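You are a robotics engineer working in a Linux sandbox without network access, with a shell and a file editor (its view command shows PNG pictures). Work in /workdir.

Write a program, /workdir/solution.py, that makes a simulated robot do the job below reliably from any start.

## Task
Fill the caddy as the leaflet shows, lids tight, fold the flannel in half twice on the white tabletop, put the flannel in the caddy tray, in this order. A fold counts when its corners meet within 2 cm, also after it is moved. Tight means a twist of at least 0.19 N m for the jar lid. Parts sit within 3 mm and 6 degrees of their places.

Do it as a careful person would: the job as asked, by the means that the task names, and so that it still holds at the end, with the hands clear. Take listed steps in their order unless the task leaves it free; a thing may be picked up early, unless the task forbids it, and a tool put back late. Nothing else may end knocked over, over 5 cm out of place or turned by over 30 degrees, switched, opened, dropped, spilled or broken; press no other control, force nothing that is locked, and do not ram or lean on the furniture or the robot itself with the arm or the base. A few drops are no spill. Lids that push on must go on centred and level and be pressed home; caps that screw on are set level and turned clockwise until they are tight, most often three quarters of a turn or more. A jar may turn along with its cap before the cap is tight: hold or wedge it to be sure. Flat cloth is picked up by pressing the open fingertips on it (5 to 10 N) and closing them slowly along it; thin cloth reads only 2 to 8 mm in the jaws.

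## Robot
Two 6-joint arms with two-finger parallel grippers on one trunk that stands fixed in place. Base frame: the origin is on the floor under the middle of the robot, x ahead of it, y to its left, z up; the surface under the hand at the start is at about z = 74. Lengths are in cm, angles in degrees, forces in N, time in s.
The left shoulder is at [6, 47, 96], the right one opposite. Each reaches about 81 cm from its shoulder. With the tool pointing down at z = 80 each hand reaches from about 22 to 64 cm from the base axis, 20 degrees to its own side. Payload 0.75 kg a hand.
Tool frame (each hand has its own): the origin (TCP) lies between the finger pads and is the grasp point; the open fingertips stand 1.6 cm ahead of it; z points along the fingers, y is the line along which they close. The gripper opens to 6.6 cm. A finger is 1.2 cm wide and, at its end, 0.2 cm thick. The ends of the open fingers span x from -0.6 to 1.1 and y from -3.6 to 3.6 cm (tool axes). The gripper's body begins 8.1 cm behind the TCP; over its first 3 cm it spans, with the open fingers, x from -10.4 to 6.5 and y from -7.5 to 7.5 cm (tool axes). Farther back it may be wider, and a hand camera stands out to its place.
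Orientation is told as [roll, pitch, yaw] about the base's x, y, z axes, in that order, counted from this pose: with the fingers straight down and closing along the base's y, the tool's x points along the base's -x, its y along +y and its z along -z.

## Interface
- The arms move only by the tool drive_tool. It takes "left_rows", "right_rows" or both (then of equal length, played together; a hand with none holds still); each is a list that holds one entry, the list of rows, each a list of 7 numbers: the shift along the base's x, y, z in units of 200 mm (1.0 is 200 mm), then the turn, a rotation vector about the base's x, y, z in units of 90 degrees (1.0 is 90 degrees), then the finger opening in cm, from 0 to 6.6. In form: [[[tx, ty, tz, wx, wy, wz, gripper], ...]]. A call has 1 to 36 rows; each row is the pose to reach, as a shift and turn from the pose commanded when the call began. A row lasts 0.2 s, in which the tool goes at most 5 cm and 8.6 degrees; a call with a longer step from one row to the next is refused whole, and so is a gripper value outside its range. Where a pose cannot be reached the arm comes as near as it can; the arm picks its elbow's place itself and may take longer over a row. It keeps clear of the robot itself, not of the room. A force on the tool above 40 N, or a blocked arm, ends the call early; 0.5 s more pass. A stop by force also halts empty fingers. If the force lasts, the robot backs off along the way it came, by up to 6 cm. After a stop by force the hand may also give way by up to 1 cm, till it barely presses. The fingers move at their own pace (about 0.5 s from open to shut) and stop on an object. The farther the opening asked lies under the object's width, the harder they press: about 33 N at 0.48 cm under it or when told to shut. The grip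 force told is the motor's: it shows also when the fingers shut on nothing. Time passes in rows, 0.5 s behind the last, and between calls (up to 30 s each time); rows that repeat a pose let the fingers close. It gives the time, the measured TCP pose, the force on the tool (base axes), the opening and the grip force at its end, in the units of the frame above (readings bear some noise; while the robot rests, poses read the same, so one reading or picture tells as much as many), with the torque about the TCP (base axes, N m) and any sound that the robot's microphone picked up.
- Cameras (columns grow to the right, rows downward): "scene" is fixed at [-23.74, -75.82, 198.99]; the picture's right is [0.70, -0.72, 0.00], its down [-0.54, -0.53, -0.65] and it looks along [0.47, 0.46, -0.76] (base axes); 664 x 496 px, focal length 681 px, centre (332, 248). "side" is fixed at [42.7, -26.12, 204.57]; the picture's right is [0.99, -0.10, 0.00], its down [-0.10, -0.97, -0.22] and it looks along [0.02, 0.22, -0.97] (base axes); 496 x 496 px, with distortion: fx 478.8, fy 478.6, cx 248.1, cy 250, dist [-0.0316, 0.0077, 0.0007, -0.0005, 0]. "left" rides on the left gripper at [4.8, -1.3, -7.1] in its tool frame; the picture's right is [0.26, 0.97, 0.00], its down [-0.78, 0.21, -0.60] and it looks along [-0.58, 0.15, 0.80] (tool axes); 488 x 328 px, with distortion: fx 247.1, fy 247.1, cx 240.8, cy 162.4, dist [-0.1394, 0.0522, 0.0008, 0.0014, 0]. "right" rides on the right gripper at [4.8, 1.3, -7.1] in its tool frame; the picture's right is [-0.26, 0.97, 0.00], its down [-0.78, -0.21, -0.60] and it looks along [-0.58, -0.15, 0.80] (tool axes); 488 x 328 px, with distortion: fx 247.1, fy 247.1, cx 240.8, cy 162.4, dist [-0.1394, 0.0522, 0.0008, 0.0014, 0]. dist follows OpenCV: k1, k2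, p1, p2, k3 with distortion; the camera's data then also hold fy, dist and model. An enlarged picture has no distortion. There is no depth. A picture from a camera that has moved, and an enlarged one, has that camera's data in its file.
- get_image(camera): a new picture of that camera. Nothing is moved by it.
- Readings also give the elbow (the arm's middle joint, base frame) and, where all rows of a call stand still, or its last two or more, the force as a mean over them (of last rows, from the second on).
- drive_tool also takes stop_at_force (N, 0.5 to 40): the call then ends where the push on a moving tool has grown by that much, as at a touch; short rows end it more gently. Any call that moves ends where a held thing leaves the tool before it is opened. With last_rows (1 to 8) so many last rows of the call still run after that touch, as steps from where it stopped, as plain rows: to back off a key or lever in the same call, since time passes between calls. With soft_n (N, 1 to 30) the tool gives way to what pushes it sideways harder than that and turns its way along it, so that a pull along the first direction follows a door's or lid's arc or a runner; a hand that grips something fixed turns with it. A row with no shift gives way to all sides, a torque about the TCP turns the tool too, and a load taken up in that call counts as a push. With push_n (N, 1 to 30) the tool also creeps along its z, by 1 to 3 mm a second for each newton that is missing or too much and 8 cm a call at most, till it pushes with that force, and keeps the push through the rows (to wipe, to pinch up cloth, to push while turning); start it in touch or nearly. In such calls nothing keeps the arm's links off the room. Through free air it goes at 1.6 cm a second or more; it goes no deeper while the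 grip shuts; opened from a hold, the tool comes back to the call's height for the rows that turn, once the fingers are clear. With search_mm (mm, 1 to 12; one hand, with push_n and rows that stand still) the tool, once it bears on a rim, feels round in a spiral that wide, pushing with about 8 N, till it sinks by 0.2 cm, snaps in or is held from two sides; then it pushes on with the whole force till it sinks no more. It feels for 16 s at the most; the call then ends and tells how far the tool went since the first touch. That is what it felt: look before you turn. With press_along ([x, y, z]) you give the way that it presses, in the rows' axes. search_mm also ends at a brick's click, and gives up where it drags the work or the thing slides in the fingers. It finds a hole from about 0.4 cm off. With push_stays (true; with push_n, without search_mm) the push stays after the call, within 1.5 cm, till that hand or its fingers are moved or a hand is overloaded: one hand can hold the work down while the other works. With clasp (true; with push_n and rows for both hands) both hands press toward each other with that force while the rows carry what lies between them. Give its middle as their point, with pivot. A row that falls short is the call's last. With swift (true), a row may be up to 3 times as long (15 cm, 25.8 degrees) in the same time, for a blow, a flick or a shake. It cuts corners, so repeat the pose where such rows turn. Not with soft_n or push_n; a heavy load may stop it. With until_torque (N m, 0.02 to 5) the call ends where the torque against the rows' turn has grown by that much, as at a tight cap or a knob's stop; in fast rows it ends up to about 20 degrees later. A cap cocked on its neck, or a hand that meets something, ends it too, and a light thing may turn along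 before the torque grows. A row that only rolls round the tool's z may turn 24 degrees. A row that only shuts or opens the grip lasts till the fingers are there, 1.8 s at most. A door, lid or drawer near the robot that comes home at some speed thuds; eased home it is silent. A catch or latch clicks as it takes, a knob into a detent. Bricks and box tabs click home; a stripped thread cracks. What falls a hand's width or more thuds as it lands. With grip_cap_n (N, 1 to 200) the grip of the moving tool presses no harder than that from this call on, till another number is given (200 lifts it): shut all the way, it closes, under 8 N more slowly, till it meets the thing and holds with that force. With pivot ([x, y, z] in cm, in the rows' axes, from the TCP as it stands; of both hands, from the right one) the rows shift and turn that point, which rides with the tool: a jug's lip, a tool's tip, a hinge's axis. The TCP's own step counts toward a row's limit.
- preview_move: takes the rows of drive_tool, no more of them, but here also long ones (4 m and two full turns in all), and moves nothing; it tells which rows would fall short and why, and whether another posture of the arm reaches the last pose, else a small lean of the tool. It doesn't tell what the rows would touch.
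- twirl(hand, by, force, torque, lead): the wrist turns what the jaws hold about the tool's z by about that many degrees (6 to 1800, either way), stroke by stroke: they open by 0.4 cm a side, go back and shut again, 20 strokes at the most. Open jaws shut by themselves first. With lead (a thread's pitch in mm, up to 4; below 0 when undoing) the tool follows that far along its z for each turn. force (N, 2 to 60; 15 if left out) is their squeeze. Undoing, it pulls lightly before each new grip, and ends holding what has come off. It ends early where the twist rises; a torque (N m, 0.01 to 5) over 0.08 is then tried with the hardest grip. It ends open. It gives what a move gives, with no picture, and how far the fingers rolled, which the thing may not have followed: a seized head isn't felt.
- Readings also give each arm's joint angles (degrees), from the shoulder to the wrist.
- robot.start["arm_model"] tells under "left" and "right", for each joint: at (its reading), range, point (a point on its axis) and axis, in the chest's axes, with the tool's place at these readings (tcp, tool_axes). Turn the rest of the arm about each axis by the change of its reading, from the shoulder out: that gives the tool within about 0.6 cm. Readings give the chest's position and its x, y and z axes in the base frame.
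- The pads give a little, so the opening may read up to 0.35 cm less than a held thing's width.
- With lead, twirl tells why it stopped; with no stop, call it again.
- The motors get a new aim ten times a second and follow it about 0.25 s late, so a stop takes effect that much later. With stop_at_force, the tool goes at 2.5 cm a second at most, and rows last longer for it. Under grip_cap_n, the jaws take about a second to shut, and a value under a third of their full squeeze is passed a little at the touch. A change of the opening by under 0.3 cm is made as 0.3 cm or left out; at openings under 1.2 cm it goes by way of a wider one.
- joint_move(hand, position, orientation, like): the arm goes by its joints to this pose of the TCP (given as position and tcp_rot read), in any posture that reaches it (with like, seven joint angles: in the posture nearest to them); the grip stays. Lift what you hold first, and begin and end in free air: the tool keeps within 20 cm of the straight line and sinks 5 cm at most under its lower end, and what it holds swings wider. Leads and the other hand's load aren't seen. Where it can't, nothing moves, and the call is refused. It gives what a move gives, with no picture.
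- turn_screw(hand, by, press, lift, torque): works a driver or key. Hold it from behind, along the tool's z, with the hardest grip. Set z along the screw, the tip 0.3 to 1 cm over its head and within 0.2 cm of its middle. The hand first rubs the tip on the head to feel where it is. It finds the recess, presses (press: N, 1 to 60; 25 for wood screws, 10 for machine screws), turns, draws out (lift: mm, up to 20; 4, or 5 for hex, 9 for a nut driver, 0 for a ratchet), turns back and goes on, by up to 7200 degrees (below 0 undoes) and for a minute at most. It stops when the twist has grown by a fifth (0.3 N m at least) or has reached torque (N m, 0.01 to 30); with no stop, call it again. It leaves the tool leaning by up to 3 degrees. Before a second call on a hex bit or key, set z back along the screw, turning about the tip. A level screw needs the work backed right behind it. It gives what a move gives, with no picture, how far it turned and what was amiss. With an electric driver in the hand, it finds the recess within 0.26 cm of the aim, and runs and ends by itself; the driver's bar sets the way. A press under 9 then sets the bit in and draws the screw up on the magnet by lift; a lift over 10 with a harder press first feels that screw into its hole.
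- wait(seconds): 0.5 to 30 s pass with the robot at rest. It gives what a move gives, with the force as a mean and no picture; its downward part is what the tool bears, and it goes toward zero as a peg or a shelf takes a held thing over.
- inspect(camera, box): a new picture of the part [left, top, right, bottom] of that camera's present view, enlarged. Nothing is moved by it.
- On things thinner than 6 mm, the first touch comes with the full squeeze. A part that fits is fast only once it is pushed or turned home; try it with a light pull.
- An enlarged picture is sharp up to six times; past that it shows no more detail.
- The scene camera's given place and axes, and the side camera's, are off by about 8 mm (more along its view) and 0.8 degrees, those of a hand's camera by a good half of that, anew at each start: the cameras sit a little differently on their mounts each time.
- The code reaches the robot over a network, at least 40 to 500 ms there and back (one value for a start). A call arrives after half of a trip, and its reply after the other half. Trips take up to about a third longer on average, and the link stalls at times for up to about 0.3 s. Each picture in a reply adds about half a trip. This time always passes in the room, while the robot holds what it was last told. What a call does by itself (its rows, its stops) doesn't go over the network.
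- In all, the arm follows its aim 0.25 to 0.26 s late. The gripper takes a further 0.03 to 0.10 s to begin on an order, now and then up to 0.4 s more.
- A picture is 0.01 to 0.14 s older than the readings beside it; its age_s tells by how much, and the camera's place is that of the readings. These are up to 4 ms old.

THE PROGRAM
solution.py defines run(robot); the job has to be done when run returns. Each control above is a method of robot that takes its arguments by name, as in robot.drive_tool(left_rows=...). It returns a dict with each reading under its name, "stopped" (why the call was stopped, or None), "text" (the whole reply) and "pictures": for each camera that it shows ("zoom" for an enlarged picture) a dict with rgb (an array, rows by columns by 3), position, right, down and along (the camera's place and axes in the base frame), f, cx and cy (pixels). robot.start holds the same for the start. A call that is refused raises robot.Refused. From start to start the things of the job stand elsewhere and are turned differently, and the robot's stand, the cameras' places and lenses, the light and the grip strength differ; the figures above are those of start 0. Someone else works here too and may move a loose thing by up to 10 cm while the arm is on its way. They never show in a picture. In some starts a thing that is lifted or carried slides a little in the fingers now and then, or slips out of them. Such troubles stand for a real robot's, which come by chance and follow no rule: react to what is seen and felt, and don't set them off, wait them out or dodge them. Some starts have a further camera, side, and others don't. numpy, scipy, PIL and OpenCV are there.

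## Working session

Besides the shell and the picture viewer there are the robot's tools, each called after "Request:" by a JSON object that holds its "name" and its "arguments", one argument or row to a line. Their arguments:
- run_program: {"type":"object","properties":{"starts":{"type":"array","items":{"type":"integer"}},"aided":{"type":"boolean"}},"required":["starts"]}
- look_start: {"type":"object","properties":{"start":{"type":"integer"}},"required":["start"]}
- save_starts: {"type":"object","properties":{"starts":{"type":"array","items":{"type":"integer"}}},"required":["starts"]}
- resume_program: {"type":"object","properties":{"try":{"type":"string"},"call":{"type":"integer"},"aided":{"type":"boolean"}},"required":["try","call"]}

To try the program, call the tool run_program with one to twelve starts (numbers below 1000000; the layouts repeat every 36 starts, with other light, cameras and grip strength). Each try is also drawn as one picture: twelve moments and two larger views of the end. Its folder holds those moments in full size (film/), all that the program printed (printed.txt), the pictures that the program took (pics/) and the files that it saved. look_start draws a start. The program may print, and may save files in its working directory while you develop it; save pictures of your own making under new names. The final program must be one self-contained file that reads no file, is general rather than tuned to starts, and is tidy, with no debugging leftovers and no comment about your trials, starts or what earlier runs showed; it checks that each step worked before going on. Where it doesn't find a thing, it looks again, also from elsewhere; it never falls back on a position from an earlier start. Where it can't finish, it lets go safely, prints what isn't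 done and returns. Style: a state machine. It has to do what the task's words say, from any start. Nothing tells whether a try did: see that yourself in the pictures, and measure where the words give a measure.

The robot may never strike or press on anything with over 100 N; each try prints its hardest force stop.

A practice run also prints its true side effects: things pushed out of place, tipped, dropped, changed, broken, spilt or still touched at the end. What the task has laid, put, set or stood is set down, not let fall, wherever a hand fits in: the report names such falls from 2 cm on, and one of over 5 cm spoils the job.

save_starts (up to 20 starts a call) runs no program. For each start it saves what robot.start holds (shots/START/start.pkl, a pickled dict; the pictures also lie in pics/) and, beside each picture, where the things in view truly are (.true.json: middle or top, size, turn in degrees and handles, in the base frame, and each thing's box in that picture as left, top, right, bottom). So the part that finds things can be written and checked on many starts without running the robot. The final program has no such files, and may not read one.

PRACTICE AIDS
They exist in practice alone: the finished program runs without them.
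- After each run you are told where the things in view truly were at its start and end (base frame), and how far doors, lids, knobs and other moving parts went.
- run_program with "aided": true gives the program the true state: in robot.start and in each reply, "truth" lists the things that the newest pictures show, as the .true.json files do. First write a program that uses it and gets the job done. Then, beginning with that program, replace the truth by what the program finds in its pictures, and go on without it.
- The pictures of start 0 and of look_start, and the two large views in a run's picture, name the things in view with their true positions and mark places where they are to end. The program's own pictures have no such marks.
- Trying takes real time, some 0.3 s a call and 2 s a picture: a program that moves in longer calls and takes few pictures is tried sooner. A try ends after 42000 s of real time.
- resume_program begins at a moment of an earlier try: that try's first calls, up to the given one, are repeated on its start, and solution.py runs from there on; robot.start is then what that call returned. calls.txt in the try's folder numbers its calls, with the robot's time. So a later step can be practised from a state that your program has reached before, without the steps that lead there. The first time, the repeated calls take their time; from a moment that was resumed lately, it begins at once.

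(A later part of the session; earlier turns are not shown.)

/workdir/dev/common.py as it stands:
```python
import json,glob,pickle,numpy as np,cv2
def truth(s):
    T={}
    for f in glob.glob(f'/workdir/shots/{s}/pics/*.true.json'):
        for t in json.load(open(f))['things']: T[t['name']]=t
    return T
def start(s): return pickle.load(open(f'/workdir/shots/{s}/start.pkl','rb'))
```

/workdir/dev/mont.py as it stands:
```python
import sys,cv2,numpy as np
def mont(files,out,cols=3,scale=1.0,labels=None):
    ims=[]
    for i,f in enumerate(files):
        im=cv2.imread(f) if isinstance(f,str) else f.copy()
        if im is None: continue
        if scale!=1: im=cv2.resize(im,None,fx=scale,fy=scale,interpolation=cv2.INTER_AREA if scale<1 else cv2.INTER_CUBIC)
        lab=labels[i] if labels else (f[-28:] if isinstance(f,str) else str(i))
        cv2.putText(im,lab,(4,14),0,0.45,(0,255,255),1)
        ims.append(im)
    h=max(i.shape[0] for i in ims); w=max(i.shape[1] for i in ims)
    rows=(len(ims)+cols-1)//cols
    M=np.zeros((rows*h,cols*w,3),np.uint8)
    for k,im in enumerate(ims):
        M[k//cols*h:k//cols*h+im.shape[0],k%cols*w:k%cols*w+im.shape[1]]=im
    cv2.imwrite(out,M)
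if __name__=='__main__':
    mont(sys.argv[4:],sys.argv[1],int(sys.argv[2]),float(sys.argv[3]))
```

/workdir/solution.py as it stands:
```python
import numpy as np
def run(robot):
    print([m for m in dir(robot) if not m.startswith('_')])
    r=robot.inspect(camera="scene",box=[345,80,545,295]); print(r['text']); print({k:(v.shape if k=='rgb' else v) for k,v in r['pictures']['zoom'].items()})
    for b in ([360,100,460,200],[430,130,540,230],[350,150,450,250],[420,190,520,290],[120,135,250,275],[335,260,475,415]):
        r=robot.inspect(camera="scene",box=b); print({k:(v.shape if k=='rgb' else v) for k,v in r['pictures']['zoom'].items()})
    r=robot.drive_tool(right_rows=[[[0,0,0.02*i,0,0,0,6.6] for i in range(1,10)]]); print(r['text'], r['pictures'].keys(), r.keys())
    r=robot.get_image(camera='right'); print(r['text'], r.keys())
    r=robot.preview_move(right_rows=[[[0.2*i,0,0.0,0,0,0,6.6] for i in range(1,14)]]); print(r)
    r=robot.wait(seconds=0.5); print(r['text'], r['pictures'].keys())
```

```bash
cd /workdir; python3 dev/mont.py view/a.png 4 0.6 shots/{36,37,38,39,1000,1001,1002,1003,1004,1005,500000,500001,500002,500003,900010,900011}/pics/000_scene.png
python3 - <<'E'
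import sys; sys.path.insert(0,'dev')
from common import *
for s in [36,37,38,39,1000,1001,1002,1003,1004,1005,500000,500001,500002,500003,900010,900011]:
    T=truth(s); S=start(s)
    tt=T['white tabletop']; p=S['pictures']
    print(s,s%36,tt['top'],'sc',p['scene']['position'].round(),round(p['scene']['f']),'side',p['side']['position'].round(),'L',np.round(S['left_position']),T['caddy']['centre'],T['caddy']['yaw'],p['left']['f'],p['left']['cx'],p['left']['dist'],p['left']['rgb'].shape)
E
```

```text
36 0 [56.2, 7.5, 74.0] sc [-10. -69. 211.] 681 side [ 76.   1. 206.] L [ 34.  24. 108.] [44.4, -29.0, 75.5] -68.0 247.1 240.8 [-0.1394  0.0522  0.0008  0.0014  0.    ] (328, 488, 3)
37 1 [56.2, 7.5, 74.0] sc [-64. -88. 217.] 681 side [ 10.  -0. 203.] L [ 32.  14. 103.] [43.7, -30.3, 75.5] -100.0 247.1 240.8 [-0.1394  0.0522  0.0008  0.0014  0.    ] (328, 488, 3)
38 2 [56.2, 7.5, 74.0] sc [-11. -52. 173.] 500 side [ -5.  27. 233.] L [ 32.  16. 106.] [49.0, -27.3, 75.5] -7.0 247.1 240.8 [-0.1394  0.0522  0.0008  0.0014  0.    ] (328, 488, 3)
39 3 [56.2, 7.5, 74.0] sc [ 22. -56. 185.] 549 side [ -2.   4. 233.] L [41. 28. 99.] [41.8, -29.3, 75.5] -23.0 247.1 240.8 [-0.1394  0.0522  0.0008  0.0014  0.    ] (328, 488, 3)
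1000 28 [56.2, 7.5, 74.0] sc [ -3. -51. 181.] 540 side [  0.   9. 200.] L [ 35.  22. 105.] [46.0, -28.0, 75.5] -111.0 247.1 240.8 [-0.1394  0.0522  0.0008  0.0014  0.    ] (328, 488, 3)
1001 29 [56.2, 7.5, 74.0] sc [ 75. -79. 164.] 443 side [ 18. -25. 198.] L [ 35.  22. 106.] [38.9, -25.7, 75.5] -85.0 247.1 240.8 [-0.1394  0.0522  0.0008  0.0014  0.    ] (328, 488, 3)
1002 30 [56.2, 7.5, 74.0] sc [ 56. -99. 199.] 600 side [ 10.  18. 202.] L [ 32.  14. 103.] [48.0, -29.3, 75.5] -111.0 247.1 240.8 [-0.1394  0.0522  0.0008  0.0014  0.    ] (328, 488, 3)
1003 31 [56.2, 7.5, 74.0] sc [-10. -91. 187.] 681 side [ 73.  13. 205.] L [ 32.  14. 100.] [42.1, -25.6, 75.5] 78.0 247.1 240.8 [-0.1394  0.0522  0.0008  0.0014  0.    ] (328, 488, 3)
1004 32 [56.2, 7.5, 74.0] sc [ -73. -102.  187.] 681 side [ 67. -29. 200.] L [ 31.  16. 107.] [39.3, -28.4, 75.5] 10.0 247.1 240.8 [-0.1394  0.0522  0.0008  0.0014  0.    ] (328, 488, 3)
1005 33 [56.2, 7.5, 74.0] sc [ 51. -66. 178.] 489 side [-40. -81. 230.] L [ 31.  16. 107.] [46.9, -31.1, 75.5] 70.0 247.1 240.8 [-0.1394  0.0522  0.0008  0.0014  0.    ] (328, 488, 3)
500000 32 [56.2, 7.5, 74.0] sc [ -7. -79. 201.] 681 side [ 72.  -9. 204.] L [ 32.  16. 103.] [39.3, -28.4, 75.5] 10.0 247.1 240.8 [-0.1394  0.0522  0.0008  0.0014  0.    ] (328, 488, 3)
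500001 33 [56.2, 7.5, 74.0] sc [ 73. -69. 173.] 409 side [  0. -81. 199.] L [38. 17. 98.] [46.9, -31.1, 75.5] 70.0 247.1 240.8 [-0.1394  0.0522  0.0008  0.0014  0.    ] (328, 488, 3)
500002 34 [56.2, 7.5, 74.0] sc [ 66. -71. 176.] 393 side [ 10.  13. 201.] L [ 31.  16. 105.] [38.4, -29.9, 75.5] 176.0 247.1 240.8 [-0.1394  0.0522  0.0008  0.0014  0.    ] (328, 488, 3)
500003 35 [56.2, 7.5, 74.0] sc [  6. -70. 211.] 681 side [ 59.  24. 205.] L [ 31.  17. 109.] [43.5, -24.6, 75.5] -101.0 247.1 240.8 [-0.1394  0.0522  0.0008  0.0014  0.    ] (328, 488, 3)
900010 10 [56.2, 7.5, 74.0] sc [ 54. -65. 181.] 481 side [  2.  -9. 233.] L [ 32.  15. 106.] [38.7, -30.5, 75.5] -14.0 247.1 240.8 [-0.1394  0.0522  0.0008  0.0014  0.    ] (328, 488, 3)
900011 11 [56.2, 7.5, 74.0] sc [ 63. -75. 172.] 409 side [ 13.   4. 203.] L [ 31.  17. 106.] [45.2, -30.5, 75.5] -87.0 247.1 240.8 [-0.1394  0.0522  0.0008  0.0014  0.    ] (328, 488, 3)
```

View /workdir/view/a.png

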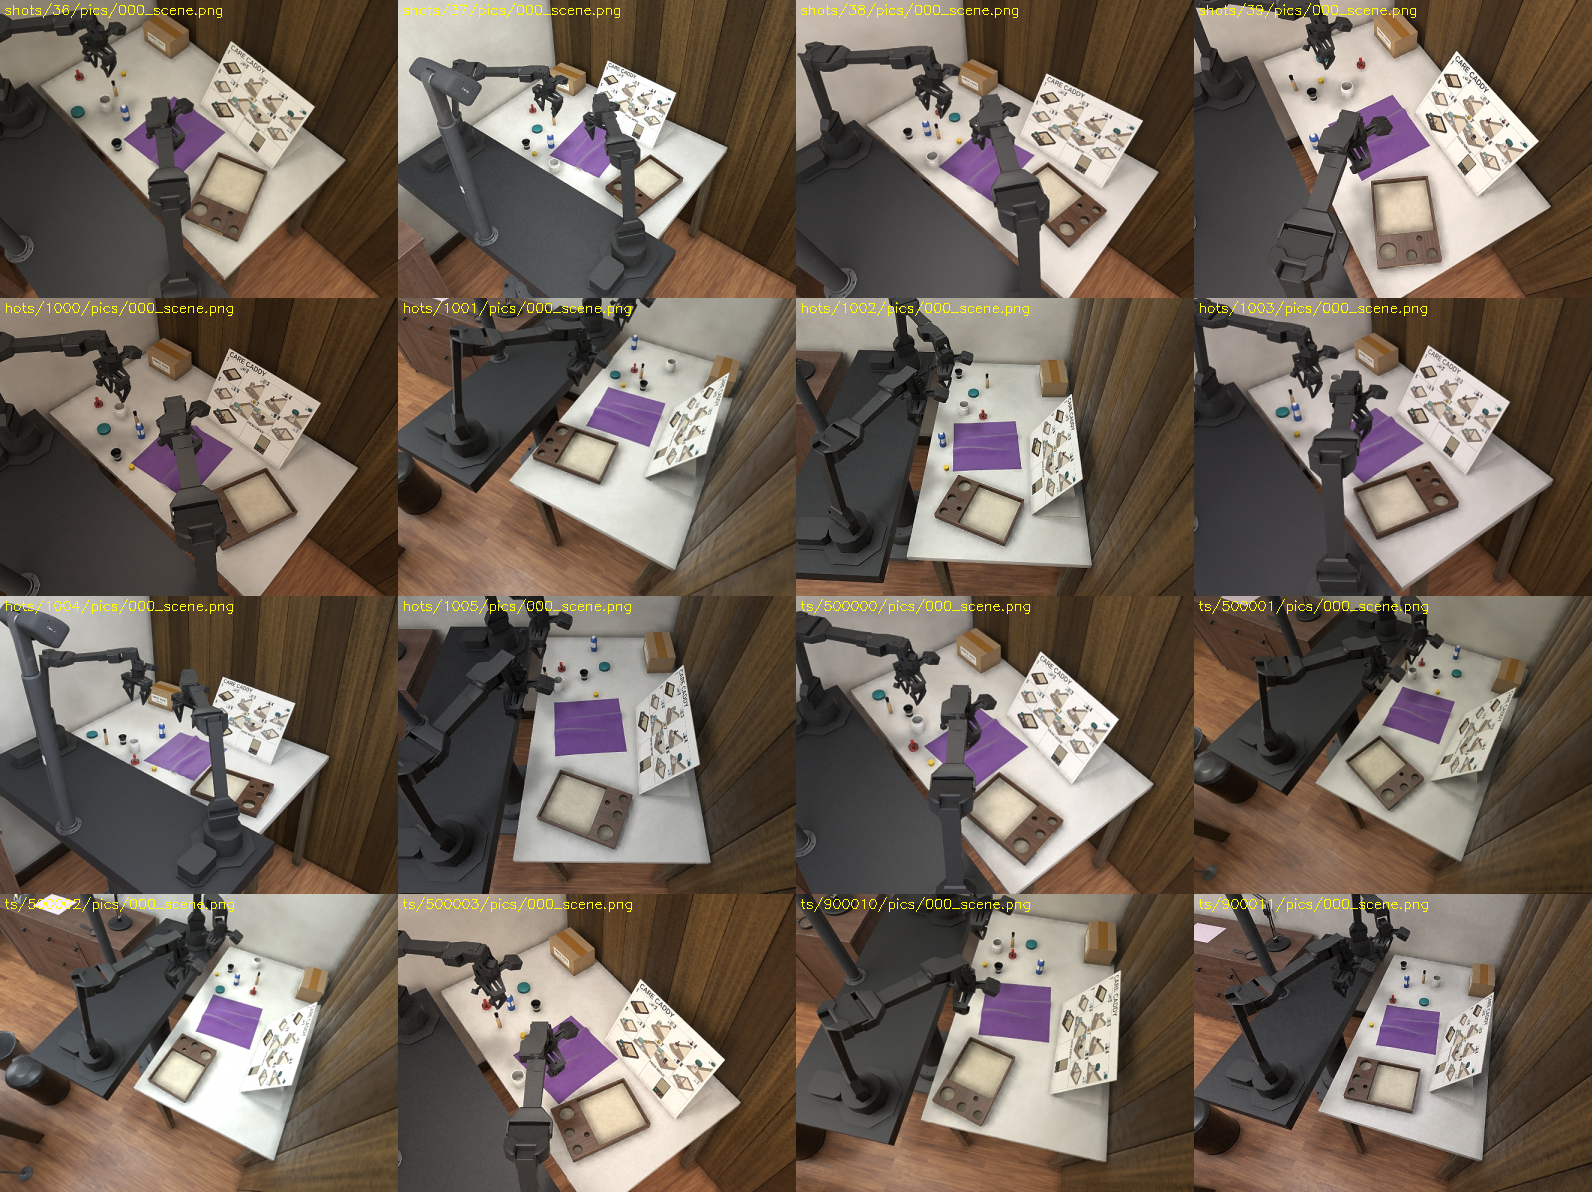

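```bash
cd /workdir; mkdir -p src; cat > dev/harness.py <<'E'
# ---- development harness (never part of the final program) ----
import pickle as _pk, time as _tm, os as _os
class Logged:
    def __init__(self, robot):
        self._r = robot; self.start = robot.start; self.Refused = robot.Refused
        self.n = 0; self.truth = {}
        self._f = open('log.pkl', 'wb')
        self._put('start', {}, robot.start)
    def _put(self, name, kw, r):
        d = {k: v for k, v in r.items() if k != 'pictures'}
        d['pictures'] = {c: {k: v for k, v in p.items() if k != 'rgb'} for c, p in r.get('pictures', {}).items()}
        for t in r.get('truth') or []: self.truth[t['name']] = t
        _pk.dump((self.n, name, kw, d), self._f); self._f.flush()
    def __getattr__(self, name):
        fn = getattr(self._r, name)
        def call(**kw):
            self.n += 1
            try: r = fn(**kw)
            except self.Refused as e:
                self._put(name, kw, {'refused': str(e)}); raise
            self._put(name, kw, r)
            return r
        return call
E
cat >> dev/common.py <<'E'
def load(run):
    d=glob.glob(f'/workdir/runs/{run}*')[0] if not str(run).startswith('/') else run
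    fs=glob.glob(d+'/**/log.pkl',recursive=True); L=[]
    with open(fs[0],'rb') as f:
        while True:
            try: L.append(pickle.load(f))
            except EOFError: break
    return d,L
def picture(d,e,cam=None):
    n,name,kw,r=e
    cam=cam or list(r['pictures'])[0]
    p=dict(r['pictures'][cam]); p['rgb']=cv2.imread(f'{d}/pics/{n:03d}_{cam}.png')[:,:,::-1].copy()
    return p
E
cat > dev/exp_base.py <<'E'
import numpy as np, os, sys
from scipy.spatial.transform import Rotation as Rot
R0=np.diag([-1.,1,-1])
def rpy(r): return Rot.from_euler('xyz',r,degrees=True).as_matrix()@R0
class Arm:
    def __init__(s,robot,side):
        s.r=robot; s.side=side; s.upd(robot.start); s.cp=s.p.copy(); s.cR=R0.copy(); s.g=6.6
    def upd(s,r):
        s.last=r; s.p=np.array(r[s.side+'_position']); s.R=rpy(r[s.side+'_tcp_rot']); s.q=np.array(r[s.side+'_joint angles']); s.F=np.array(r[s.side+'_contact_force']); s.M=np.array(r[s.side+'_moment']); s.w=r[s.side+'_grip_width']
    def go(s,p,R=None,g=None,step=3.0,hold=1,n=None,**kw):
        R=s.cR if R is None else R; g=s.g if g is None else g; s.g=g
        dp=np.array(p)-s.cp; w=Rot.from_matrix(R@s.cR.T).as_rotvec(degrees=True)
        n=n or int(max(1,np.ceil(np.linalg.norm(dp)/step),np.ceil(np.linalg.norm(w)/8)))
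        rows=[[*(dp*k/n/20),*(w*k/n/90),g] for k in list(range(1,n+1))+[n]*hold]
        r=s.r.drive_tool(**{s.side+'_rows':[np.array(rows).tolist()]},**kw); s.upd(r)
        s.cp=np.array(p,float); s.cR=R
        return r
    def rep(s,tag=''):
        print(tag,s.side,'cmd',s.cp.round(2),'err',(s.p-s.cp).round(2),Rot.from_matrix(s.R@s.cR.T).as_rotvec(degrees=True).round(1),'F',s.F,'w',s.w,s.last['stopped'])
E
cat > dev/exp1.py <<'E'
def run(robot):
    print(os.getcwd(), os.path.exists('/workdir/dev'), os.cpu_count())
    robot=Logged(robot); T=robot.truth
    A=Arm(robot,'right'); B=Arm(robot,'left')
    c=np.array(T['caddy']['centre']); yaw=T['caddy']['yaw']
    B.go([30,35,102]); A.go([22,-62,100]); robot.get_image(camera='scene'); robot.get_image(camera='side')
    rng=np.random.default_rng(0)
    for k in range(16):
        y=[0,40,80,20,-30,-60,0,50,100,60,10,-20,30,70,30,0][k]
        d=np.array([np.cos(np.radians(y)),np.sin(np.radians(y)),0])
        p=c-d*rng.uniform(4,12)+[0,0,rng.uniform(12,22)]+rng.uniform(-3,3,3)
        R=Rot.from_euler('z',y,degrees=True).as_matrix()@rpy([rng.uniform(-8,8),rng.uniform(-5,20),0])
        A.go(p,R); A.rep(); robot.get_image(camera='right')
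        if k%4==1:
            for j in range(2):
                A.go(p+rng.uniform(-1.5,1.5,3)); A.rep(' s'); robot.get_image(camera='right')
    for g in (6.6,5,3.2,1.6,0):
        A.go(A.cp,g=g,hold=3); A.rep(); robot.inspect(camera='right',box=[100,40,400,240])
    p=A.cp.copy()
    for ax in range(3):
        for k in list(range(1,7))+list(range(5,-3,-1)):
            A.go(p+np.eye(3)[ax]*0.2*k,hold=0); A.rep(f'ax{ax}')
E
cat dev/harness.py dev/exp_base.py dev/exp1.py > solution.py
```

```text
(no output)
```

Request:
{"name": "run_program", "arguments": {
  "starts": [0,3,13],
  "aided": true
}}

```text
start 0: the program ran to its end; ended at 90 s after 104 calls; force stops 0; side effects: none; picture: runs/005_start0/film.png
truly, at the start (base frame, cm): caddy middle [44.4, -29.0, 75.5], turned -68.0 degrees; soaking jar middle [36.8, 34.5, 76.8], turned 49.0 degrees; ring sieve middle [37.9, 56.6, 76.3], turned -4.0 degrees; silver wash bottle middle [39.3, 24.6, 78.5], turned 122.0 degrees; eye loupe middle [27.8, 15.1, 76.2], turned 4.0 degrees; ring brush middle [43.7, 37.4, 78.5], turned -106.0 degrees; jar lid middle [26.2, 40.6, 74.7], turned 100.0 degrees; bottle cap middle [53.2, 44.6, 75.0], turned -69.0 degrees; flannel middle [48.2, 4.5, 74.2], its own corners [[31.9, 17.2, 74.1], [34.9, -11.2, 74.3], [64.5, -8.3, 74.1], [61.6, 20.2, 74.1]], 96% lying open; white tabletop top [56.2, 7.5, 74.0], turned -90.0 degrees; caddy tray top [48.7, -27.3, 74.8], turned -68.0 degrees; leaflet middle [75.6, -12.2, 87.3], turned -93.0 degrees
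truly, at the end (base frame, cm): caddy middle [44.4, -29.0, 75.5], turned -68.0 degrees; soaking jar middle [36.8, 34.5, 76.8], turned 49.0 degrees; ring sieve middle [37.9, 56.6, 76.3], turned -4.0 degrees; silver wash bottle middle [39.3, 24.6, 78.5], turned 122.0 degrees; eye loupe middle [27.8, 15.1, 76.2], turned 4.0 degrees; ring brush middle [43.7, 37.4, 78.5], turned -106.0 degrees; jar lid middle [26.2, 40.6, 74.7], turned 100.0 degrees; bottle cap middle [53.2, 44.6, 75.0], turned -69.0 degrees; flannel middle [48.2, 4.5, 74.2], its own corners [[31.9, 17.2, 74.1], [34.9, -11.2, 74.3], [64.5, -8.3, 74.1], [61.6, 20.2, 74.1]], 96% lying open; white tabletop top [56.2, 7.5, 74.0], turned -90.0 degrees; caddy tray top [48.7, -27.3, 74.8], turned -68.0 degrees; leaflet middle [75.6, -12.2, 87.3], turned -93.0 degrees
  0.39] [-0.   0.4  0.2] F [-6.8 -5.1 -2. ] w 0.0 None
ax1 right cmd [ 38.42 -25.94  93.72] err [-0.13 -0.27  0.47] [-0.   0.4  0.2] F [-7.  -4.9 -2.4] w 0.0 None
ax1 right cmd [ 38.42 -26.14  93.72] err [-0.11 -0.07  0.44] [-0.   0.4  0.2] F [-4.1 -2.1 -0.2] w 0.0 None
ax1 right cmd [ 38.42 -26.34  93.72] err [-0.08  0.09  0.44] [-0.   0.5  0.2] F [-2.  -1.4  0.4] w 0.0 None
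ax1 right cmd [ 38.42 -26.54  93.72] err [-0.02  0.08  0.39] [-0.   0.6  0.2] F [2.8 2.7 1.8] w 0.0 None
ax1 right cmd [ 38.42 -26.74  93.72] err [0.04 0.12 0.36] [-0.1  0.6  0.2] F [3.5 3.1 0.5] w 0.0 None
ax1 right cmd [ 38.42 -26.94  93.72] err [-0.06  0.08  0.18] [-0.2  1.   0.2] F [6.6 4.  0.7] w 0.0 None
ax1 right cmd [ 38.42 -27.14  93.72] err [-0.05  0.08  0.08] [-0.3  1.1  0.2] F [6.5 4.9 0.3] w 0.0 None
ax1 right cmd [ 38.42 -27.34  93.72] err [-0.08  0.09 -0.07] [-0.3  1.2  0.1] F [7.8 5.1 0.3] w 0.0 None
ax1 right cmd [ 38.42 -27.54  93.72] err [-0.1   0.12 -0.13] [-0.4  1.4  0.1] F [ 9.8  5.6 -0.4] w 0.0 None
ax2 right cmd [ 38.42 -27.14  93.92] err [-0.13 -0.25 -0.32] [-0.4  1.4  0.1] F [ 1.9  1.1 -4. ] w 0.0 None
ax2 right cmd [ 38.42 -27.14  94.12] err [-0.19 -0.22 -0.45] [-0.5  1.5  0.2] F [ 1.2 -0.3 -5.2] w 0.0 None
ax2 right cmd [ 38.42 -27.14  94.32] err [-0.21 -0.23 -0.48] [-0.6  1.6  0.2] F [ 1.5  1.5 -5.1] w 0.0 None
ax2 right cmd [ 38.42 -27.14  94.52] err [-0.18 -0.24 -0.5 ] [-0.6  1.7  0.2] F [ 1.5  0.3 -6.4] w 0.0 None
ax2 right cmd [ 38.42 -27.14  94.72] err [-0.18 -0.23 -0.5 ] [-0.6  1.7  0.2] F [ 0.9  0.9 -5.5] w 0.0 None
ax2 right cmd [ 38.42 -27.14  94.92] err [-0.18 -0.22 -0.51] [-0.6  1.7  0.2] F [ 1.8  0.5 -6.1] w 0.0 None
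ax2 right cmd [ 38.42 -27.14  94.72] err [-0.15 -0.2  -0.26] [-0.5  1.6  0.2] F [ 0.8 -0.2 -3. ] w 0.0 None
ax2 right cmd [ 38.42 -27.14  94.52] err [-0.11 -0.18 -0.05] [-0.4  1.4  0.1] F [ 5.3  3.6 -1.1] w 0.0 None
ax2 right cmd [ 38.42 -27.14  94.32] err [-0.03 -0.12  0.13] [-0.3  1.2  0.1] F [3.9 1.4 0.1] w 0.0 None
ax2 right cmd [ 38.42 -27.14  94.12] err [ 0.07 -0.07  0.31] [-0.1  0.9  0.1] F [4.6 2.5 1.7] w 0.0 None
ax2 right cmd [ 38.42 -27.14  93.92] err [ 0.06 -0.05  0.39] [-0.1  0.8  0.1] F [4.9 2.8 2.2] w 0.0 None
ax2 right cmd [ 38.42 -27.14  93.72] err [0.02 0.02 0.49] [-0.   0.7  0.1] F [4.5 2.2 2.6] w 0.0 None
ax2 right cmd [ 38.42 -27.14  93.52] err [-0.01  0.04  0.51] [-0.   0.6  0.2] F [3.5 1.9 1.1] w 0.0 None
ax2 right cmd [ 38.42 -27.14  93.32] err [-0.06 -0.01  0.56] [-0.   0.6  0.2] F [3.2 1.1 2. ] w 0.0 None

start 3: the program ran to its end; ended at 93 s after 104 calls; force stops 0; side effects: none; picture: runs/005_start3/film.png
truly, at the start (base frame, cm): caddy middle [41.8, -29.3, 75.5], turned -23.0 degrees; soaking jar middle [48.2, 29.2, 76.8], turned -158.0 degrees; ring sieve middle [60.0, 41.0, 76.3], turned 7.0 degrees; silver wash bottle middle [27.0, 12.1, 78.5], turned 128.0 degrees; eye loupe middle [34.7, 34.4, 76.2], turned -81.0 degrees; ring brush middle [29.8, 41.8, 78.5], turned -53.0 degrees; jar lid middle [46.7, 53.1, 74.7], turned 41.0 degrees; bottle cap middle [40.8, 40.8, 75.0], turned 143.0 degrees; flannel middle [50.0, 5.5, 74.2], its own corners [[34.7, 19.3, 74.1], [35.7, -9.2, 74.3], [65.3, -8.5, 74.1], [64.4, 20.2, 74.1]], 97% lying open; white tabletop top [56.2, 7.5, 74.0], turned -90.0 degrees; caddy tray top [43.5, -25.0, 74.8], turned -23.0 degrees
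truly, at the end (base frame, cm): caddy middle [41.8, -29.3, 75.5], turned -23.0 degrees; soaking jar middle [48.2, 29.2, 76.8], turned -158.0 degrees; ring sieve middle [60.0, 41.0, 76.3], turned 7.0 degrees; silver wash bottle middle [27.0, 12.1, 78.5], turned 128.0 degrees; eye loupe middle [34.7, 34.4, 76.2], turned -81.0 degrees; ring brush middle [29.8, 41.8, 78.5], turned -53.0 degrees; jar lid middle [46.7, 53.1, 74.7], turned 41.0 degrees; bottle cap middle [40.8, 40.8, 75.0], turned 143.0 degrees; flannel middle [50.0, 5.5, 74.2], its own corners [[34.7, 19.3, 74.1], [35.7, -9.2, 74.3], [65.3, -8.5, 74.1], [64.4, 20.2, 74.1]], 97% lying open; white tabletop top [56.2, 7.5, 74.0], turned -90.0 degrees; caddy tray top [43.5, -25.0, 74.8], turned -23.0 degrees
  0.18] [-0.3  0.6  0.5] F [-6.8 -4.6 -2.1] w 0.0 None
ax1 right cmd [ 35.82 -26.24  93.72] err [-0.19 -0.42  0.29] [-0.3  0.6  0.4] F [-7.4 -5.1 -2.3] w 0.0 None
ax1 right cmd [ 35.82 -26.44  93.72] err [-0.21 -0.19  0.31] [-0.4  0.6  0.4] F [-6.8 -3.7 -1.7] w 0.0 None
ax1 right cmd [ 35.82 -26.64  93.72] err [-0.21  0.01  0.32] [-0.4  0.6  0.4] F [-3.3 -2.7 -1.1] w 0.0 None
ax1 right cmd [ 35.82 -26.84  93.72] err [-0.08  0.02  0.31] [-0.3  0.6  0.4] F [ 1.9  0.3 -0.4] w 0.0 None
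ax1 right cmd [ 35.82 -27.04  93.72] err [-0.03  0.13  0.31] [-0.3  0.6  0.4] F [ 1.9  2.  -0.1] w 0.0 None
ax1 right cmd [ 35.82 -27.24  93.72] err [-0.05  0.13  0.22] [-0.4  0.8  0.4] F [6.4 4.5 0.7] w 0.0 None
ax1 right cmd [ 35.82 -27.44  93.72] err [-0.11  0.09  0.08] [-0.5  1.1  0.4] F [7.7 6.  0.6] w 0.0 None
ax1 right cmd [ 35.82 -27.64  93.72] err [-0.13  0.15  0.01] [-0.6  1.2  0.4] F [8.7 6.3 0.2] w 0.0 None
ax1 right cmd [ 35.82 -27.84  93.72] err [-0.09  0.15 -0.07] [-0.6  1.2  0.4] F [8.7 6.5 0.5] w 0.0 None
ax2 right cmd [ 35.82 -27.44  93.92] err [-0.15 -0.24 -0.25] [-0.6  1.3  0.4] F [-0.7  0.3 -5.1] w 0.0 None
ax2 right cmd [ 35.82 -27.44  94.12] err [-0.2  -0.27 -0.42] [-0.7  1.5  0.4] F [-1.  -0.4 -5. ] w 0.0 None
ax2 right cmd [ 35.82 -27.44  94.32] err [-0.18 -0.23 -0.37] [-0.8  1.6  0.4] F [-0.5  0.4 -5.7] w 0.0 None
ax2 right cmd [ 35.82 -27.44  94.52] err [-0.22 -0.25 -0.46] [-0.8  1.6  0.4] F [ 0.2  0.  -4.9] w 0.0 None
ax2 right cmd [ 35.82 -27.44  94.72] err [-0.21 -0.24 -0.54] [-0.8  1.6  0.4] F [ 0.3  0.2 -6. ] w 0.0 None
ax2 right cmd [ 35.82 -27.44  94.92] err [-0.26 -0.29 -0.52] [-0.8  1.7  0.4] F [ 0.1 -0.3 -5.5] w 0.0 None
ax2 right cmd [ 35.82 -27.44  94.72] err [-0.25 -0.28 -0.3 ] [-0.8  1.6  0.4] F [ 1.2  0.  -3.9] w 0.0 None
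ax2 right cmd [ 35.82 -27.44  94.52] err [-0.28 -0.17 -0.09] [-0.8  1.5  0.4] F [ 2.8  1.1 -1.6] w 0.0 None
ax2 right cmd [ 35.82 -27.44  94.32] err [-0.17 -0.11  0.11] [-0.6  1.2  0.4] F [1.6 0.2 0.3] w 0.0 None
ax2 right cmd [ 35.82 -27.44  94.12] err [-0.04 -0.03  0.28] [-0.3  0.8  0.4] F [4.1 2.8 1.9] w 0.0 None
ax2 right cmd [ 35.82 -27.44  93.92] err [ 0.03 -0.01  0.45] [-0.2  0.6  0.4] F [3.9 2.8 2. ] w 0.0 None
ax2 right cmd [ 35.82 -27.44  93.72] err [0.07 0.01 0.63] [-0.1  0.5  0.4] F [2.1 0.8 3.5] w 0.0 None
ax2 right cmd [ 35.82 -27.44  93.52] err [0.05 0.03 0.67] [-0.   0.4  0.4] F [3.  1.3 3.2] w 0.0 None
ax2 right cmd [ 35.82 -27.44  93.32] err [0.05 0.02 0.73] [-0.   0.3  0.4] F [2.9 1.4 3.2] w 0.0 None

start 13: the program ran to its end; ended at 120 s after 104 calls; force stops 0; side effects: none; picture: runs/005_start13/film.png
truly, at the start (base frame, cm): caddy middle [45.5, -25.8, 75.5], turned 95.0 degrees; soaking jar middle [28.3, 6.7, 76.8], turned 172.0 degrees; ring sieve middle [31.4, 43.4, 76.3], turned -8.0 degrees; silver wash bottle middle [33.2, 36.8, 78.5], turned 70.0 degrees; eye loupe middle [44.3, 30.1, 76.2], turned -42.0 degrees; ring brush middle [30.8, 31.2, 78.5], turned -62.0 degrees; jar lid middle [32.1, 51.1, 74.7], turned -139.0 degrees; bottle cap middle [47.9, 37.6, 75.0], turned -164.0 degrees; flannel middle [50.6, 4.7, 74.2], its own corners [[34.6, 17.9, 74.1], [37.1, -10.8, 74.3], [65.8, -8.6, 75.6], [64.3, 20.2, 74.1]], 96% lying open; white tabletop top [56.2, 7.5, 74.0], turned -90.0 degrees; caddy tray top [40.9, -26.1, 74.8], turned 95.0 degrees; supply carton middle [80.5, 47.0, 79.0], turned -87.0 degrees
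truly, at the end (base frame, cm): caddy middle [45.5, -25.8, 75.5], turned 95.0 degrees; soaking jar middle [28.3, 6.7, 76.8], turned 172.0 degrees; ring sieve middle [31.4, 43.4, 76.3], turned -8.0 degrees; silver wash bottle middle [33.2, 36.8, 78.5], turned 70.0 degrees; eye loupe middle [44.3, 30.1, 76.2], turned -42.0 degrees; ring brush middle [30.8, 31.2, 78.5], turned -62.0 degrees; jar lid middle [32.1, 51.1, 74.7], turned -139.0 degrees; bottle cap middle [47.9, 37.6, 75.0], turned -164.0 degrees; flannel middle [50.6, 4.7, 74.2], its own corners [[34.6, 17.9, 74.1], [37.1, -10.8, 74.3], [65.8, -8.6, 75.6], [64.3, 20.2, 74.1]], 96% lying open; white tabletop top [56.2, 7.5, 74.0], turned -90.0 degrees; caddy tray top [40.9, -26.1, 74.8], turned 95.0 degrees; leaflet middle [74.9, -2.4, 87.3], turned -90.0 degrees
-0.3  0.5  0.2] F [-7.7 -5.3 -2.3] w 0.0 None
ax1 right cmd [ 39.52 -22.74  93.72] err [-0.17 -0.3   0.29] [-0.3  0.5  0.2] F [-7.3 -5.5 -1.1] w 0.0 None
ax1 right cmd [ 39.52 -22.94  93.72] err [-0.17 -0.09  0.3 ] [-0.3  0.5  0.2] F [-4.3 -4.2 -0.2] w 0.0 None
ax1 right cmd [ 39.52 -23.14  93.72] err [-0.13  0.06  0.3 ] [-0.3  0.5  0.3] F [1.9 2.3 1. ] w 0.0 None
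ax1 right cmd [ 39.52 -23.34  93.72] err [-0.12  0.13  0.2 ] [-0.4  0.7  0.2] F [5.2 2.6 1.7] w 0.0 None
ax1 right cmd [ 39.52 -23.54  93.72] err [-0.08  0.09  0.13] [-0.4  0.8  0.2] F [6.  5.6 1.6] w 0.0 None
ax1 right cmd [ 39.52 -23.74  93.72] err [-0.16  0.12 -0.06] [-0.6  1.1  0.3] F [7.1 5.7 1.3] w 0.0 None
ax1 right cmd [ 39.52 -23.94  93.72] err [-0.17  0.14 -0.17] [-0.7  1.2  0.2] F [ 9.3  6.1 -0.1] w 0.0 None
ax1 right cmd [ 39.52 -24.14  93.72] err [-0.19  0.1  -0.32] [-0.8  1.4  0.2] F [ 9.6  6.8 -0.1] w 0.0 None
ax1 right cmd [ 39.52 -24.34  93.72] err [-0.21  0.13 -0.33] [-0.7  1.4  0.2] F [10.1  6.3 -0.6] w 0.0 None
ax2 right cmd [ 39.52 -23.94  93.92] err [-0.25 -0.3  -0.52] [-0.8  1.5  0.2] F [-0.9 -0.8 -4.4] w 0.0 None
ax2 right cmd [ 39.52 -23.94  94.12] err [-0.18 -0.26 -0.44] [-0.8  1.5  0.2] F [-0.9 -1.1 -5. ] w 0.0 None
ax2 right cmd [ 39.52 -23.94  94.32] err [-0.28 -0.25 -0.61] [-0.9  1.6  0.2] F [ 1.3 -0.6 -5.4] w 0.0 None
ax2 right cmd [ 39.52 -23.94  94.52] err [-0.31 -0.27 -0.7 ] [-1.   1.8  0.2] F [ 1.3  0.  -6.1] w 0.0 None
ax2 right cmd [ 39.52 -23.94  94.72] err [-0.26 -0.2  -0.76] [-1.   1.7  0.2] F [ 0.8  0.9 -4.7] w 0.0 None
ax2 right cmd [ 39.52 -23.94  94.92] err [-0.29 -0.23 -0.77] [-1.   1.8  0.2] F [ 1.7  1.4 -5.7] w 0.0 None
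ax2 right cmd [ 39.52 -23.94  94.72] err [-0.27 -0.2  -0.51] [-1.   1.7  0.2] F [-0.4 -0.1 -4.3] w 0.0 None
ax2 right cmd [ 39.52 -23.94  94.52] err [-0.17 -0.16 -0.28] [-0.8  1.5  0.2] F [ 4.7  2.3 -1.3] w 0.0 None
ax2 right cmd [ 39.52 -23.94  94.32] err [-0.08 -0.1  -0.09] [-0.6  1.2  0.3] F [7.  5.4 0.7] w 0.0 None
ax2 right cmd [ 39.52 -23.94  94.12] err [-0.05 -0.08  0.04] [-0.5  1.   0.3] F [6.3 4.1 1. ] w 0.0 None
ax2 right cmd [ 39.52 -23.94  93.92] err [-0.03 -0.06  0.17] [-0.4  0.9  0.2] F [5.8 3.5 1. ] w 0.0 None
ax2 right cmd [ 39.52 -23.94  93.72] err [-0.05 -0.05  0.22] [-0.4  0.8  0.2] F [5.  2.9 2.1] w 0.0 None
ax2 right cmd [ 39.52 -23.94  93.52] err [-0.04 -0.06  0.29] [-0.3  0.7  0.2] F [5.8 3.8 1.7] w 0.0 None
ax2 right cmd [ 39.52 -23.94  93.32] err [-0.07 -0.07  0.33] [-0.2  0.6  0.2] F [4.4 2.7 2.8] w 0.0 None
```

```bash
cd /workdir; ls runs/005_start0; head -32 runs/005_start0/printed.txt | cut -c1-150; python3 dev/mont.py view/a.png 4 1 $(ls runs/005_start0/pics/*right.png | sed -n '2,3p;6,11p') $(ls runs/005_start0/pics/*zoom.png| sed -n '1p;3,5p')
```

```text
calls.txt
film
film.png
log.pkl
pics
printed.txt
solution.py
/workdir/runs/005_start0 True 2
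 right cmd [ 32.55 -31.9   92.08] err [-0.49 -0.18  0.65] [-0.1  0.4  0.3] F [-5.9 -2.4 -0.1] w 6.59 None
 right cmd [ 39.48 -33.43  89.95] err [-0.54 -0.13  0.69] [-0.2  1.1  0.1] F [-6.2 -2.3  1.5] w 6.59 None
 s right cmd [ 40.16 -34.4   91.04] err [-0.41 -0.06  0.42] [ 0.   1.  -0.1] F [-5.8 -2.4 -2.3] w 6.59 None
 s right cmd [ 39.6  -34.03  89.72] err [-0.06 -0.18  0.98] [0.  0.4 0.1] F [ 0.9 -1.1  4.1] w 6.59 None
 right cmd [ 44.69 -32.28  89.44] err [-0.3  -0.02  0.43] [ 0.2  1.  -0.4] F [-8.2 -4.5  0.2] w 6.59 None
 right cmd [ 34.17 -31.92  93.69] err [ 0.1 -0.2  0.1] [-0.5  1.2  0.3] F [ 8.2  4.2 -0.3] w 6.59 None
 right cmd [ 37.21 -22.56  93.21] err [-0.25 -0.28  0.49] [-0.4  0.5  0.3] F [-7.3 -4.9 -0.3] w 6.59 None
 right cmd [ 40.14 -23.96  95.78] err [-0.09 -0.08  0.4 ] [-0.6  0.1  0.7] F [-6.1 -2.5 -1.9] w 6.59 None
 s right cmd [ 38.89 -22.96  96.65] err [ 0.27  0.04 -0.29] [-0.8  0.6  0.4] F [ 9.1  5.8 -1.3] w 6.59 None
 s right cmd [ 39.36 -22.83  94.46] err [-0.01  0.03  0.72] [-0.3 -0.2  0.3] F [0.6 0.8 3.3] w 6.59 None
 right cmd [ 37.41 -27.22  87.39] err [ 0.03 -0.05  0.72] [ 0.1  0.5 -0.2] F [-0.5 -1.5  0.7] w 6.59 None
 right cmd [ 41.29 -34.49  89.44] err [-0.3   0.05  0.43] [ 0.4  0.9 -0.1] F [-6.4 -2.  -0.8] w 6.59 None
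 right cmd [ 46.38 -33.25  88.2 ] err [-0.49 -0.02  0.35] [-0.4  1.3  0.1] F [-7.6 -3.2  0.8] w 6.59 None
 right cmd [ 43.67 -32.72  93.46] err [ 0.    0.11 -0.25] [-0.3  1.8  0.5] F [ 8.2  4.3 -1.4] w 6.59 None
 s right cmd [ 43.76 -31.86  93.21] err [-0.12 -0.19  0.19] [-0.2  1.4  0.1] F [-6.2 -2.7 -2.6] w 6.59 None
 s right cmd [ 44.37 -32.08  94.76] err [-0.25  0.02  0.1 ] [-0.1  1.3  0.1] F [-5.6 -2.1 -3.1] w 6.59 None
 right cmd [ 42.12 -27.05  91.88] err [-0.08 -0.21  0.45] [-0.   0.5  0.1] F [-9.  -3.9 -0.6] w 6.59 None
 right cmd [ 36.28 -22.67  90.92] err [-0.07  0.05 -0.14] [-0.7  1.1  0.4] F [ 8.2  6.1 -1.4] w 6.59 None
 right cmd [ 33.98 -33.97  96.39] err [0.18 0.01 0.38] [-0.1  0.6  0.1] F [ 8.1  2.9 -0.7] w 6.59 None
 right cmd [ 38.2  -36.95  90.74] err [-0.34 -0.08  0.55] [ 0.3  1.  -0.1] F [-7.7 -2.9  0.4] w 6.59 None
 s right cmd [ 39.49 -38.25  91.76] err [-0.23  0.06  0.39] [0.3 1.  0.1] F [-7.3 -2.5 -1.2] w 6.59 None
 s right cmd [ 36.9  -37.41  90.53] err [-0.02 -0.14  0.09] [-0.1  1.9  0.3] F [ 8.9  2.3 -1.8] w 6.59 None
 right cmd [ 32.8  -36.41  95.45] err [-0.01  0.11  0.35] [0.1 1.3 0.4] F [7.4 3.  1.6] w 6.59 None
 right cmd [ 38.42 -27.14  93.72] err [-0.11 -0.14  0.26] [-0.2  0.4  0.3] F [-6.8 -4.7 -2. ] w 6.59 None
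 right cmd [ 38.42 -27.14  93.72] err [-0.09 -0.13  0.27] [-0.2  0.4  0.3] F [-6.  -3.1 -1.2] w 6.59 None
 right cmd [ 38.42 -27.14  93.72] err [-0.09 -0.09  0.28] [-0.1  0.5  0.3] F [-5.5 -2.9 -0.7] w 5.0 None
 right cmd [ 38.42 -27.14  93.72] err [-0.11 -0.07  0.28] [-0.   0.5  0.3] F [-1.3 -1.5  1.5] w 3.21 None
 right cmd [ 38.42 -27.14  93.72] err [-0.12 -0.05  0.27] [-0.   0.5  0.2] F [-0.9 -0.9  0.2] w 1.6 None
 right cmd [ 38.42 -27.14  93.72] err [-0.14 -0.06  0.28] [-0.2  0.5  0.2] F [-6.4 -4.4 -1.2] w 0.0 None
ax0 right cmd [ 38.62 -27.14  93.72] err [-0.28 -0.02  0.33] [-0.1  0.5  0.3] F [-6.  -3.7 -2.1] w 0.0 None
ax0 right cmd [ 38.82 -27.14  93.72] err [-0.2   0.03  0.4 ] [-0.   0.4  0.2] F [-6.3 -4.5 -1.6] w 0.0 None
```

View /workdir/view/a.png

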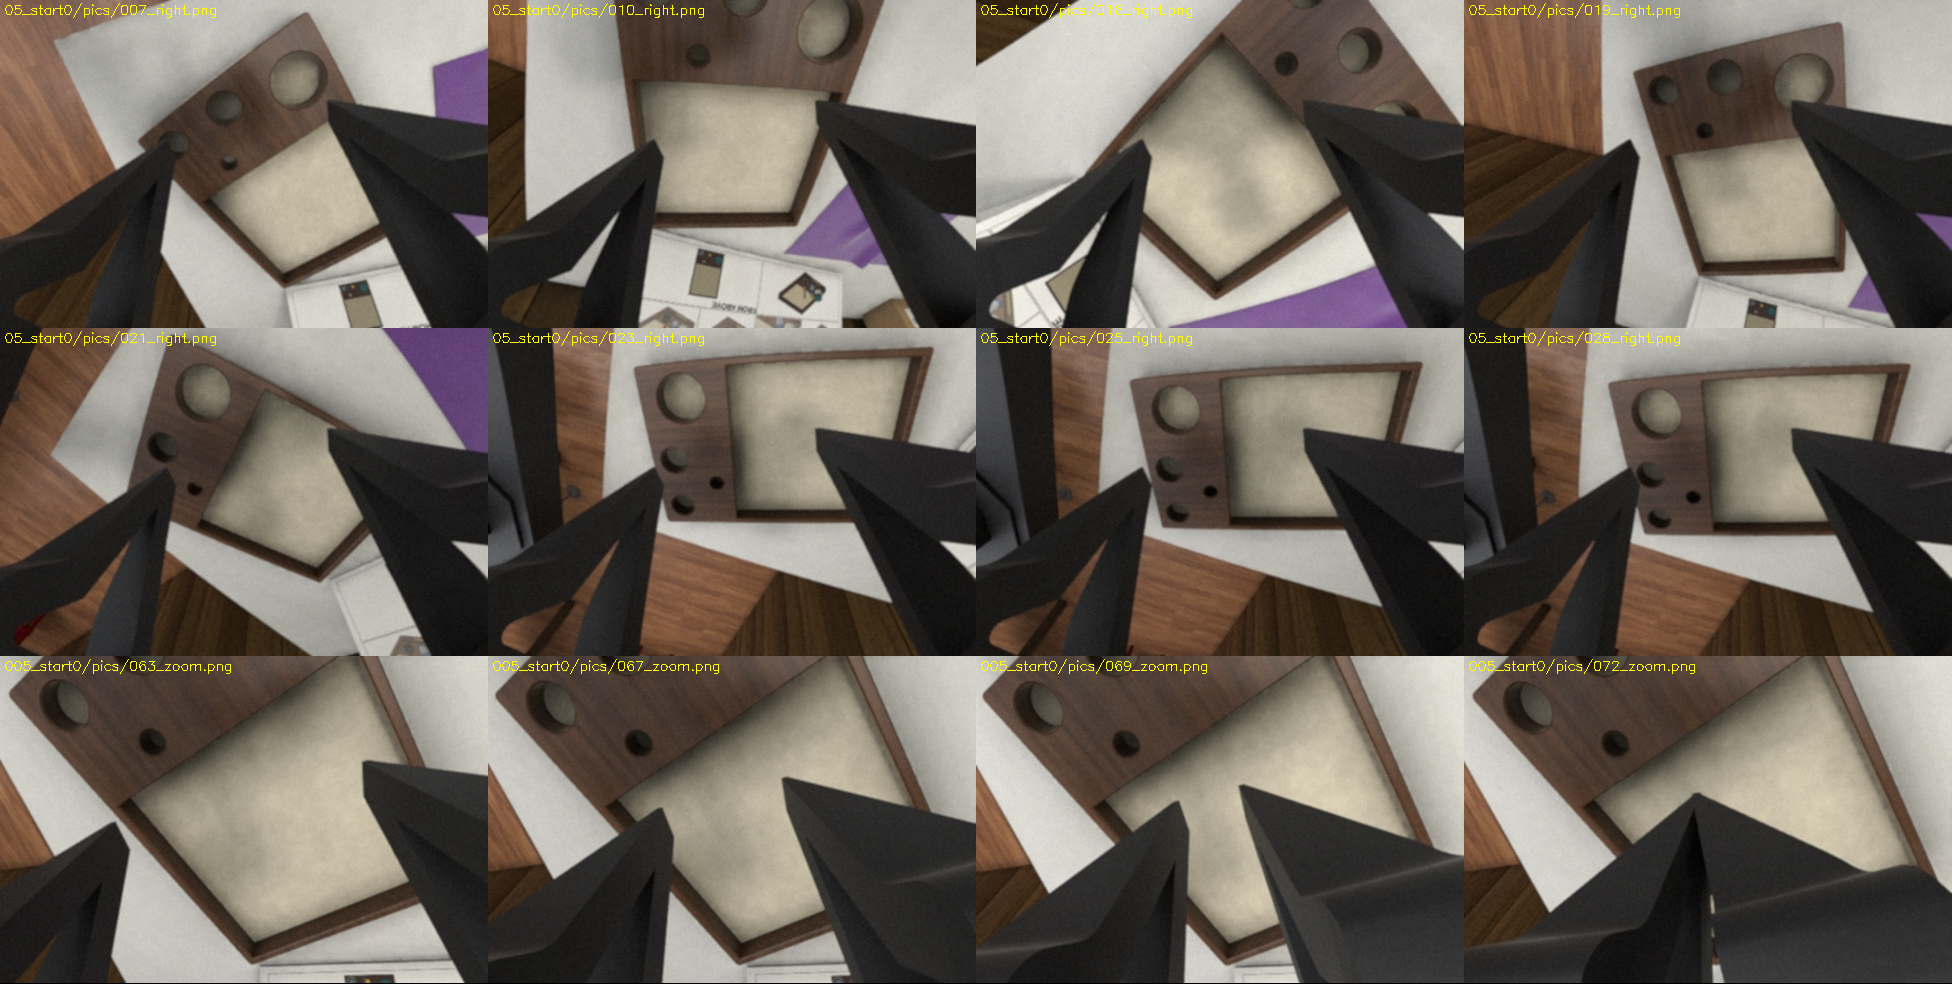

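```bash
cd /workdir; cat > dev/exp2.py <<'E'
def box_of(pic,P,half):
    d=np.array(P)-pic['position']; z=d@pic['along']; u=pic['cx']+pic['f']*(d@pic['right'])/z; v=pic['cy']+pic['f']*(d@pic['down'])/z
    r=half*pic['f']/z; H,W=pic['rgb'].shape[:2]
    return [int(max(0,u-r)),int(max(0,v-r)),int(min(W,u+r)),int(min(H,v+r))]
def run(robot):
    robot=Logged(robot); T=robot.truth
    A=Arm(robot,'right'); B=Arm(robot,'left')
    c=np.array(T['caddy']['centre']); yaw=np.radians(T['caddy']['yaw'])
    B.go([20,70,106],step=4); A.go([20,-70,100],step=4)
    for cam in ('side','scene'):
        pic=robot.start['pictures'][cam]
        robot.inspect(camera=cam,box=box_of(pic,c,19))
        robot.inspect(camera=cam,box=box_of(pic,c+[10*np.sin(yaw),-10*np.cos(yaw),1.5],11))
        for n in ('soaking jar','ring sieve','silver wash bottle','eye loupe','ring brush','jar lid','bottle cap'):
            robot.inspect(camera=cam,box=box_of(pic,T[n]['centre'],6))
    # side views with the left hand
    for n in ('soaking jar','ring sieve','silver wash bottle','eye loupe','ring brush','jar lid','bottle cap'):
        o=np.array(T[n]['centre']); az=np.arctan2(o[1]-47,o[0]-6); d=np.array([np.cos(az),np.sin(az),0])
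        R=Rot.from_euler('z',az).as_matrix()@rpy([0,-10,0])
        B.go([*(o-12*d)[:2],87],R); pic=robot.get_image(camera='left')['pictures']['left']
        robot.inspect(camera='left',box=box_of(pic,o,5.5))
E
cat dev/harness.py dev/exp_base.py dev/exp2.py > solution.py
```

```text
(no output)
```

Request:
{"name": "run_program", "arguments": {
  "starts": [26],
  "aided": true
}}

```text
start 26: the program ran to its end; ended at 36 s after 41 calls; force stops 1, the hardest at 52 N; side effects: none; picture: runs/006_start26/film.png
truly, at the start (base frame, cm): caddy middle [47.1, -30.4, 75.5], turned -90.0 degrees; soaking jar middle [28.0, 0.3, 76.8], turned -167.0 degrees; ring sieve middle [29.7, 24.1, 76.3], turned 88.0 degrees; silver wash bottle middle [51.5, 23.5, 78.5], turned -78.0 degrees; eye loupe middle [33.5, 35.8, 76.2], turned 126.0 degrees; ring brush middle [49.9, 37.4, 78.5], turned -67.0 degrees; jar lid middle [38.0, 47.1, 74.7], turned 103.0 degrees; bottle cap middle [58.4, 37.9, 75.0], turned -174.0 degrees; flannel middle [50.4, 3.6, 74.2], its own corners [[34.5, 16.7, 74.1], [36.8, -11.7, 74.3], [66.4, -9.6, 74.1], [64.2, 19.0, 74.1]], 97% lying open; white tabletop top [56.2, 7.5, 74.0], turned -90.0 degrees; caddy tray top [51.7, -30.3, 74.8], turned -90.0 degrees
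truly, at the end (base frame, cm): caddy middle [47.1, -30.4, 75.5], turned -90.0 degrees; soaking jar middle [28.0, 0.3, 76.8], turned -167.0 degrees; ring sieve middle [29.7, 24.1, 76.3], turned 88.0 degrees; silver wash bottle middle [51.5, 23.5, 78.5], turned -78.0 degrees; eye loupe middle [33.5, 35.8, 76.2], turned 126.0 degrees; ring brush middle [49.9, 37.4, 78.5], turned -67.0 degrees; jar lid middle [38.0, 47.1, 74.7], turned 103.0 degrees; bottle cap middle [58.4, 37.9, 75.0], turned -174.0 degrees; flannel middle [50.4, 3.6, 74.2], its own corners [[34.5, 16.7, 74.1], [36.8, -11.7, 74.3], [66.4, -9.6, 74.1], [64.2, 19.0, 74.1]], 97% lying open; white tabletop top [56.2, 7.5, 74.0], turned -90.0 degrees; caddy tray top [51.7, -30.3, 74.8], turned -90.0 degrees; supply carton middle [80.5, 47.0, 79.0], turned -87.0 degrees
```

```bash
cd /workdir; python3 - <<'E'
import sys; sys.path.insert(0,'dev')
from common import *
d,L=load('006_start26')
for n,name,kw,r in L:
    if r.get('stopped'): print(n,name,r['stopped'],r['left_position'],r['left_contact_force'],r['right_position'],r['right_contact_force'])
E
ls runs/006_start26/pics/*zoom.png | wc -l; python3 dev/mont.py view/a.png 4 0.75 $(ls runs/006_start26/pics/*zoom.png | sed -n '1,2p;10,11p;19,25p')
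```

```text
1 drive_tool stopped in row 13 (left hand): the force on the tool passed its limit at 52 N (the readings are from after the stop); the commanded pose is now the measured one [22.46, 57.5, 105.9] [-0.6, -0.6, 0.8] [28.03, -7.08, 108.41] [-0.1, 0.2, 0.4]
25
```

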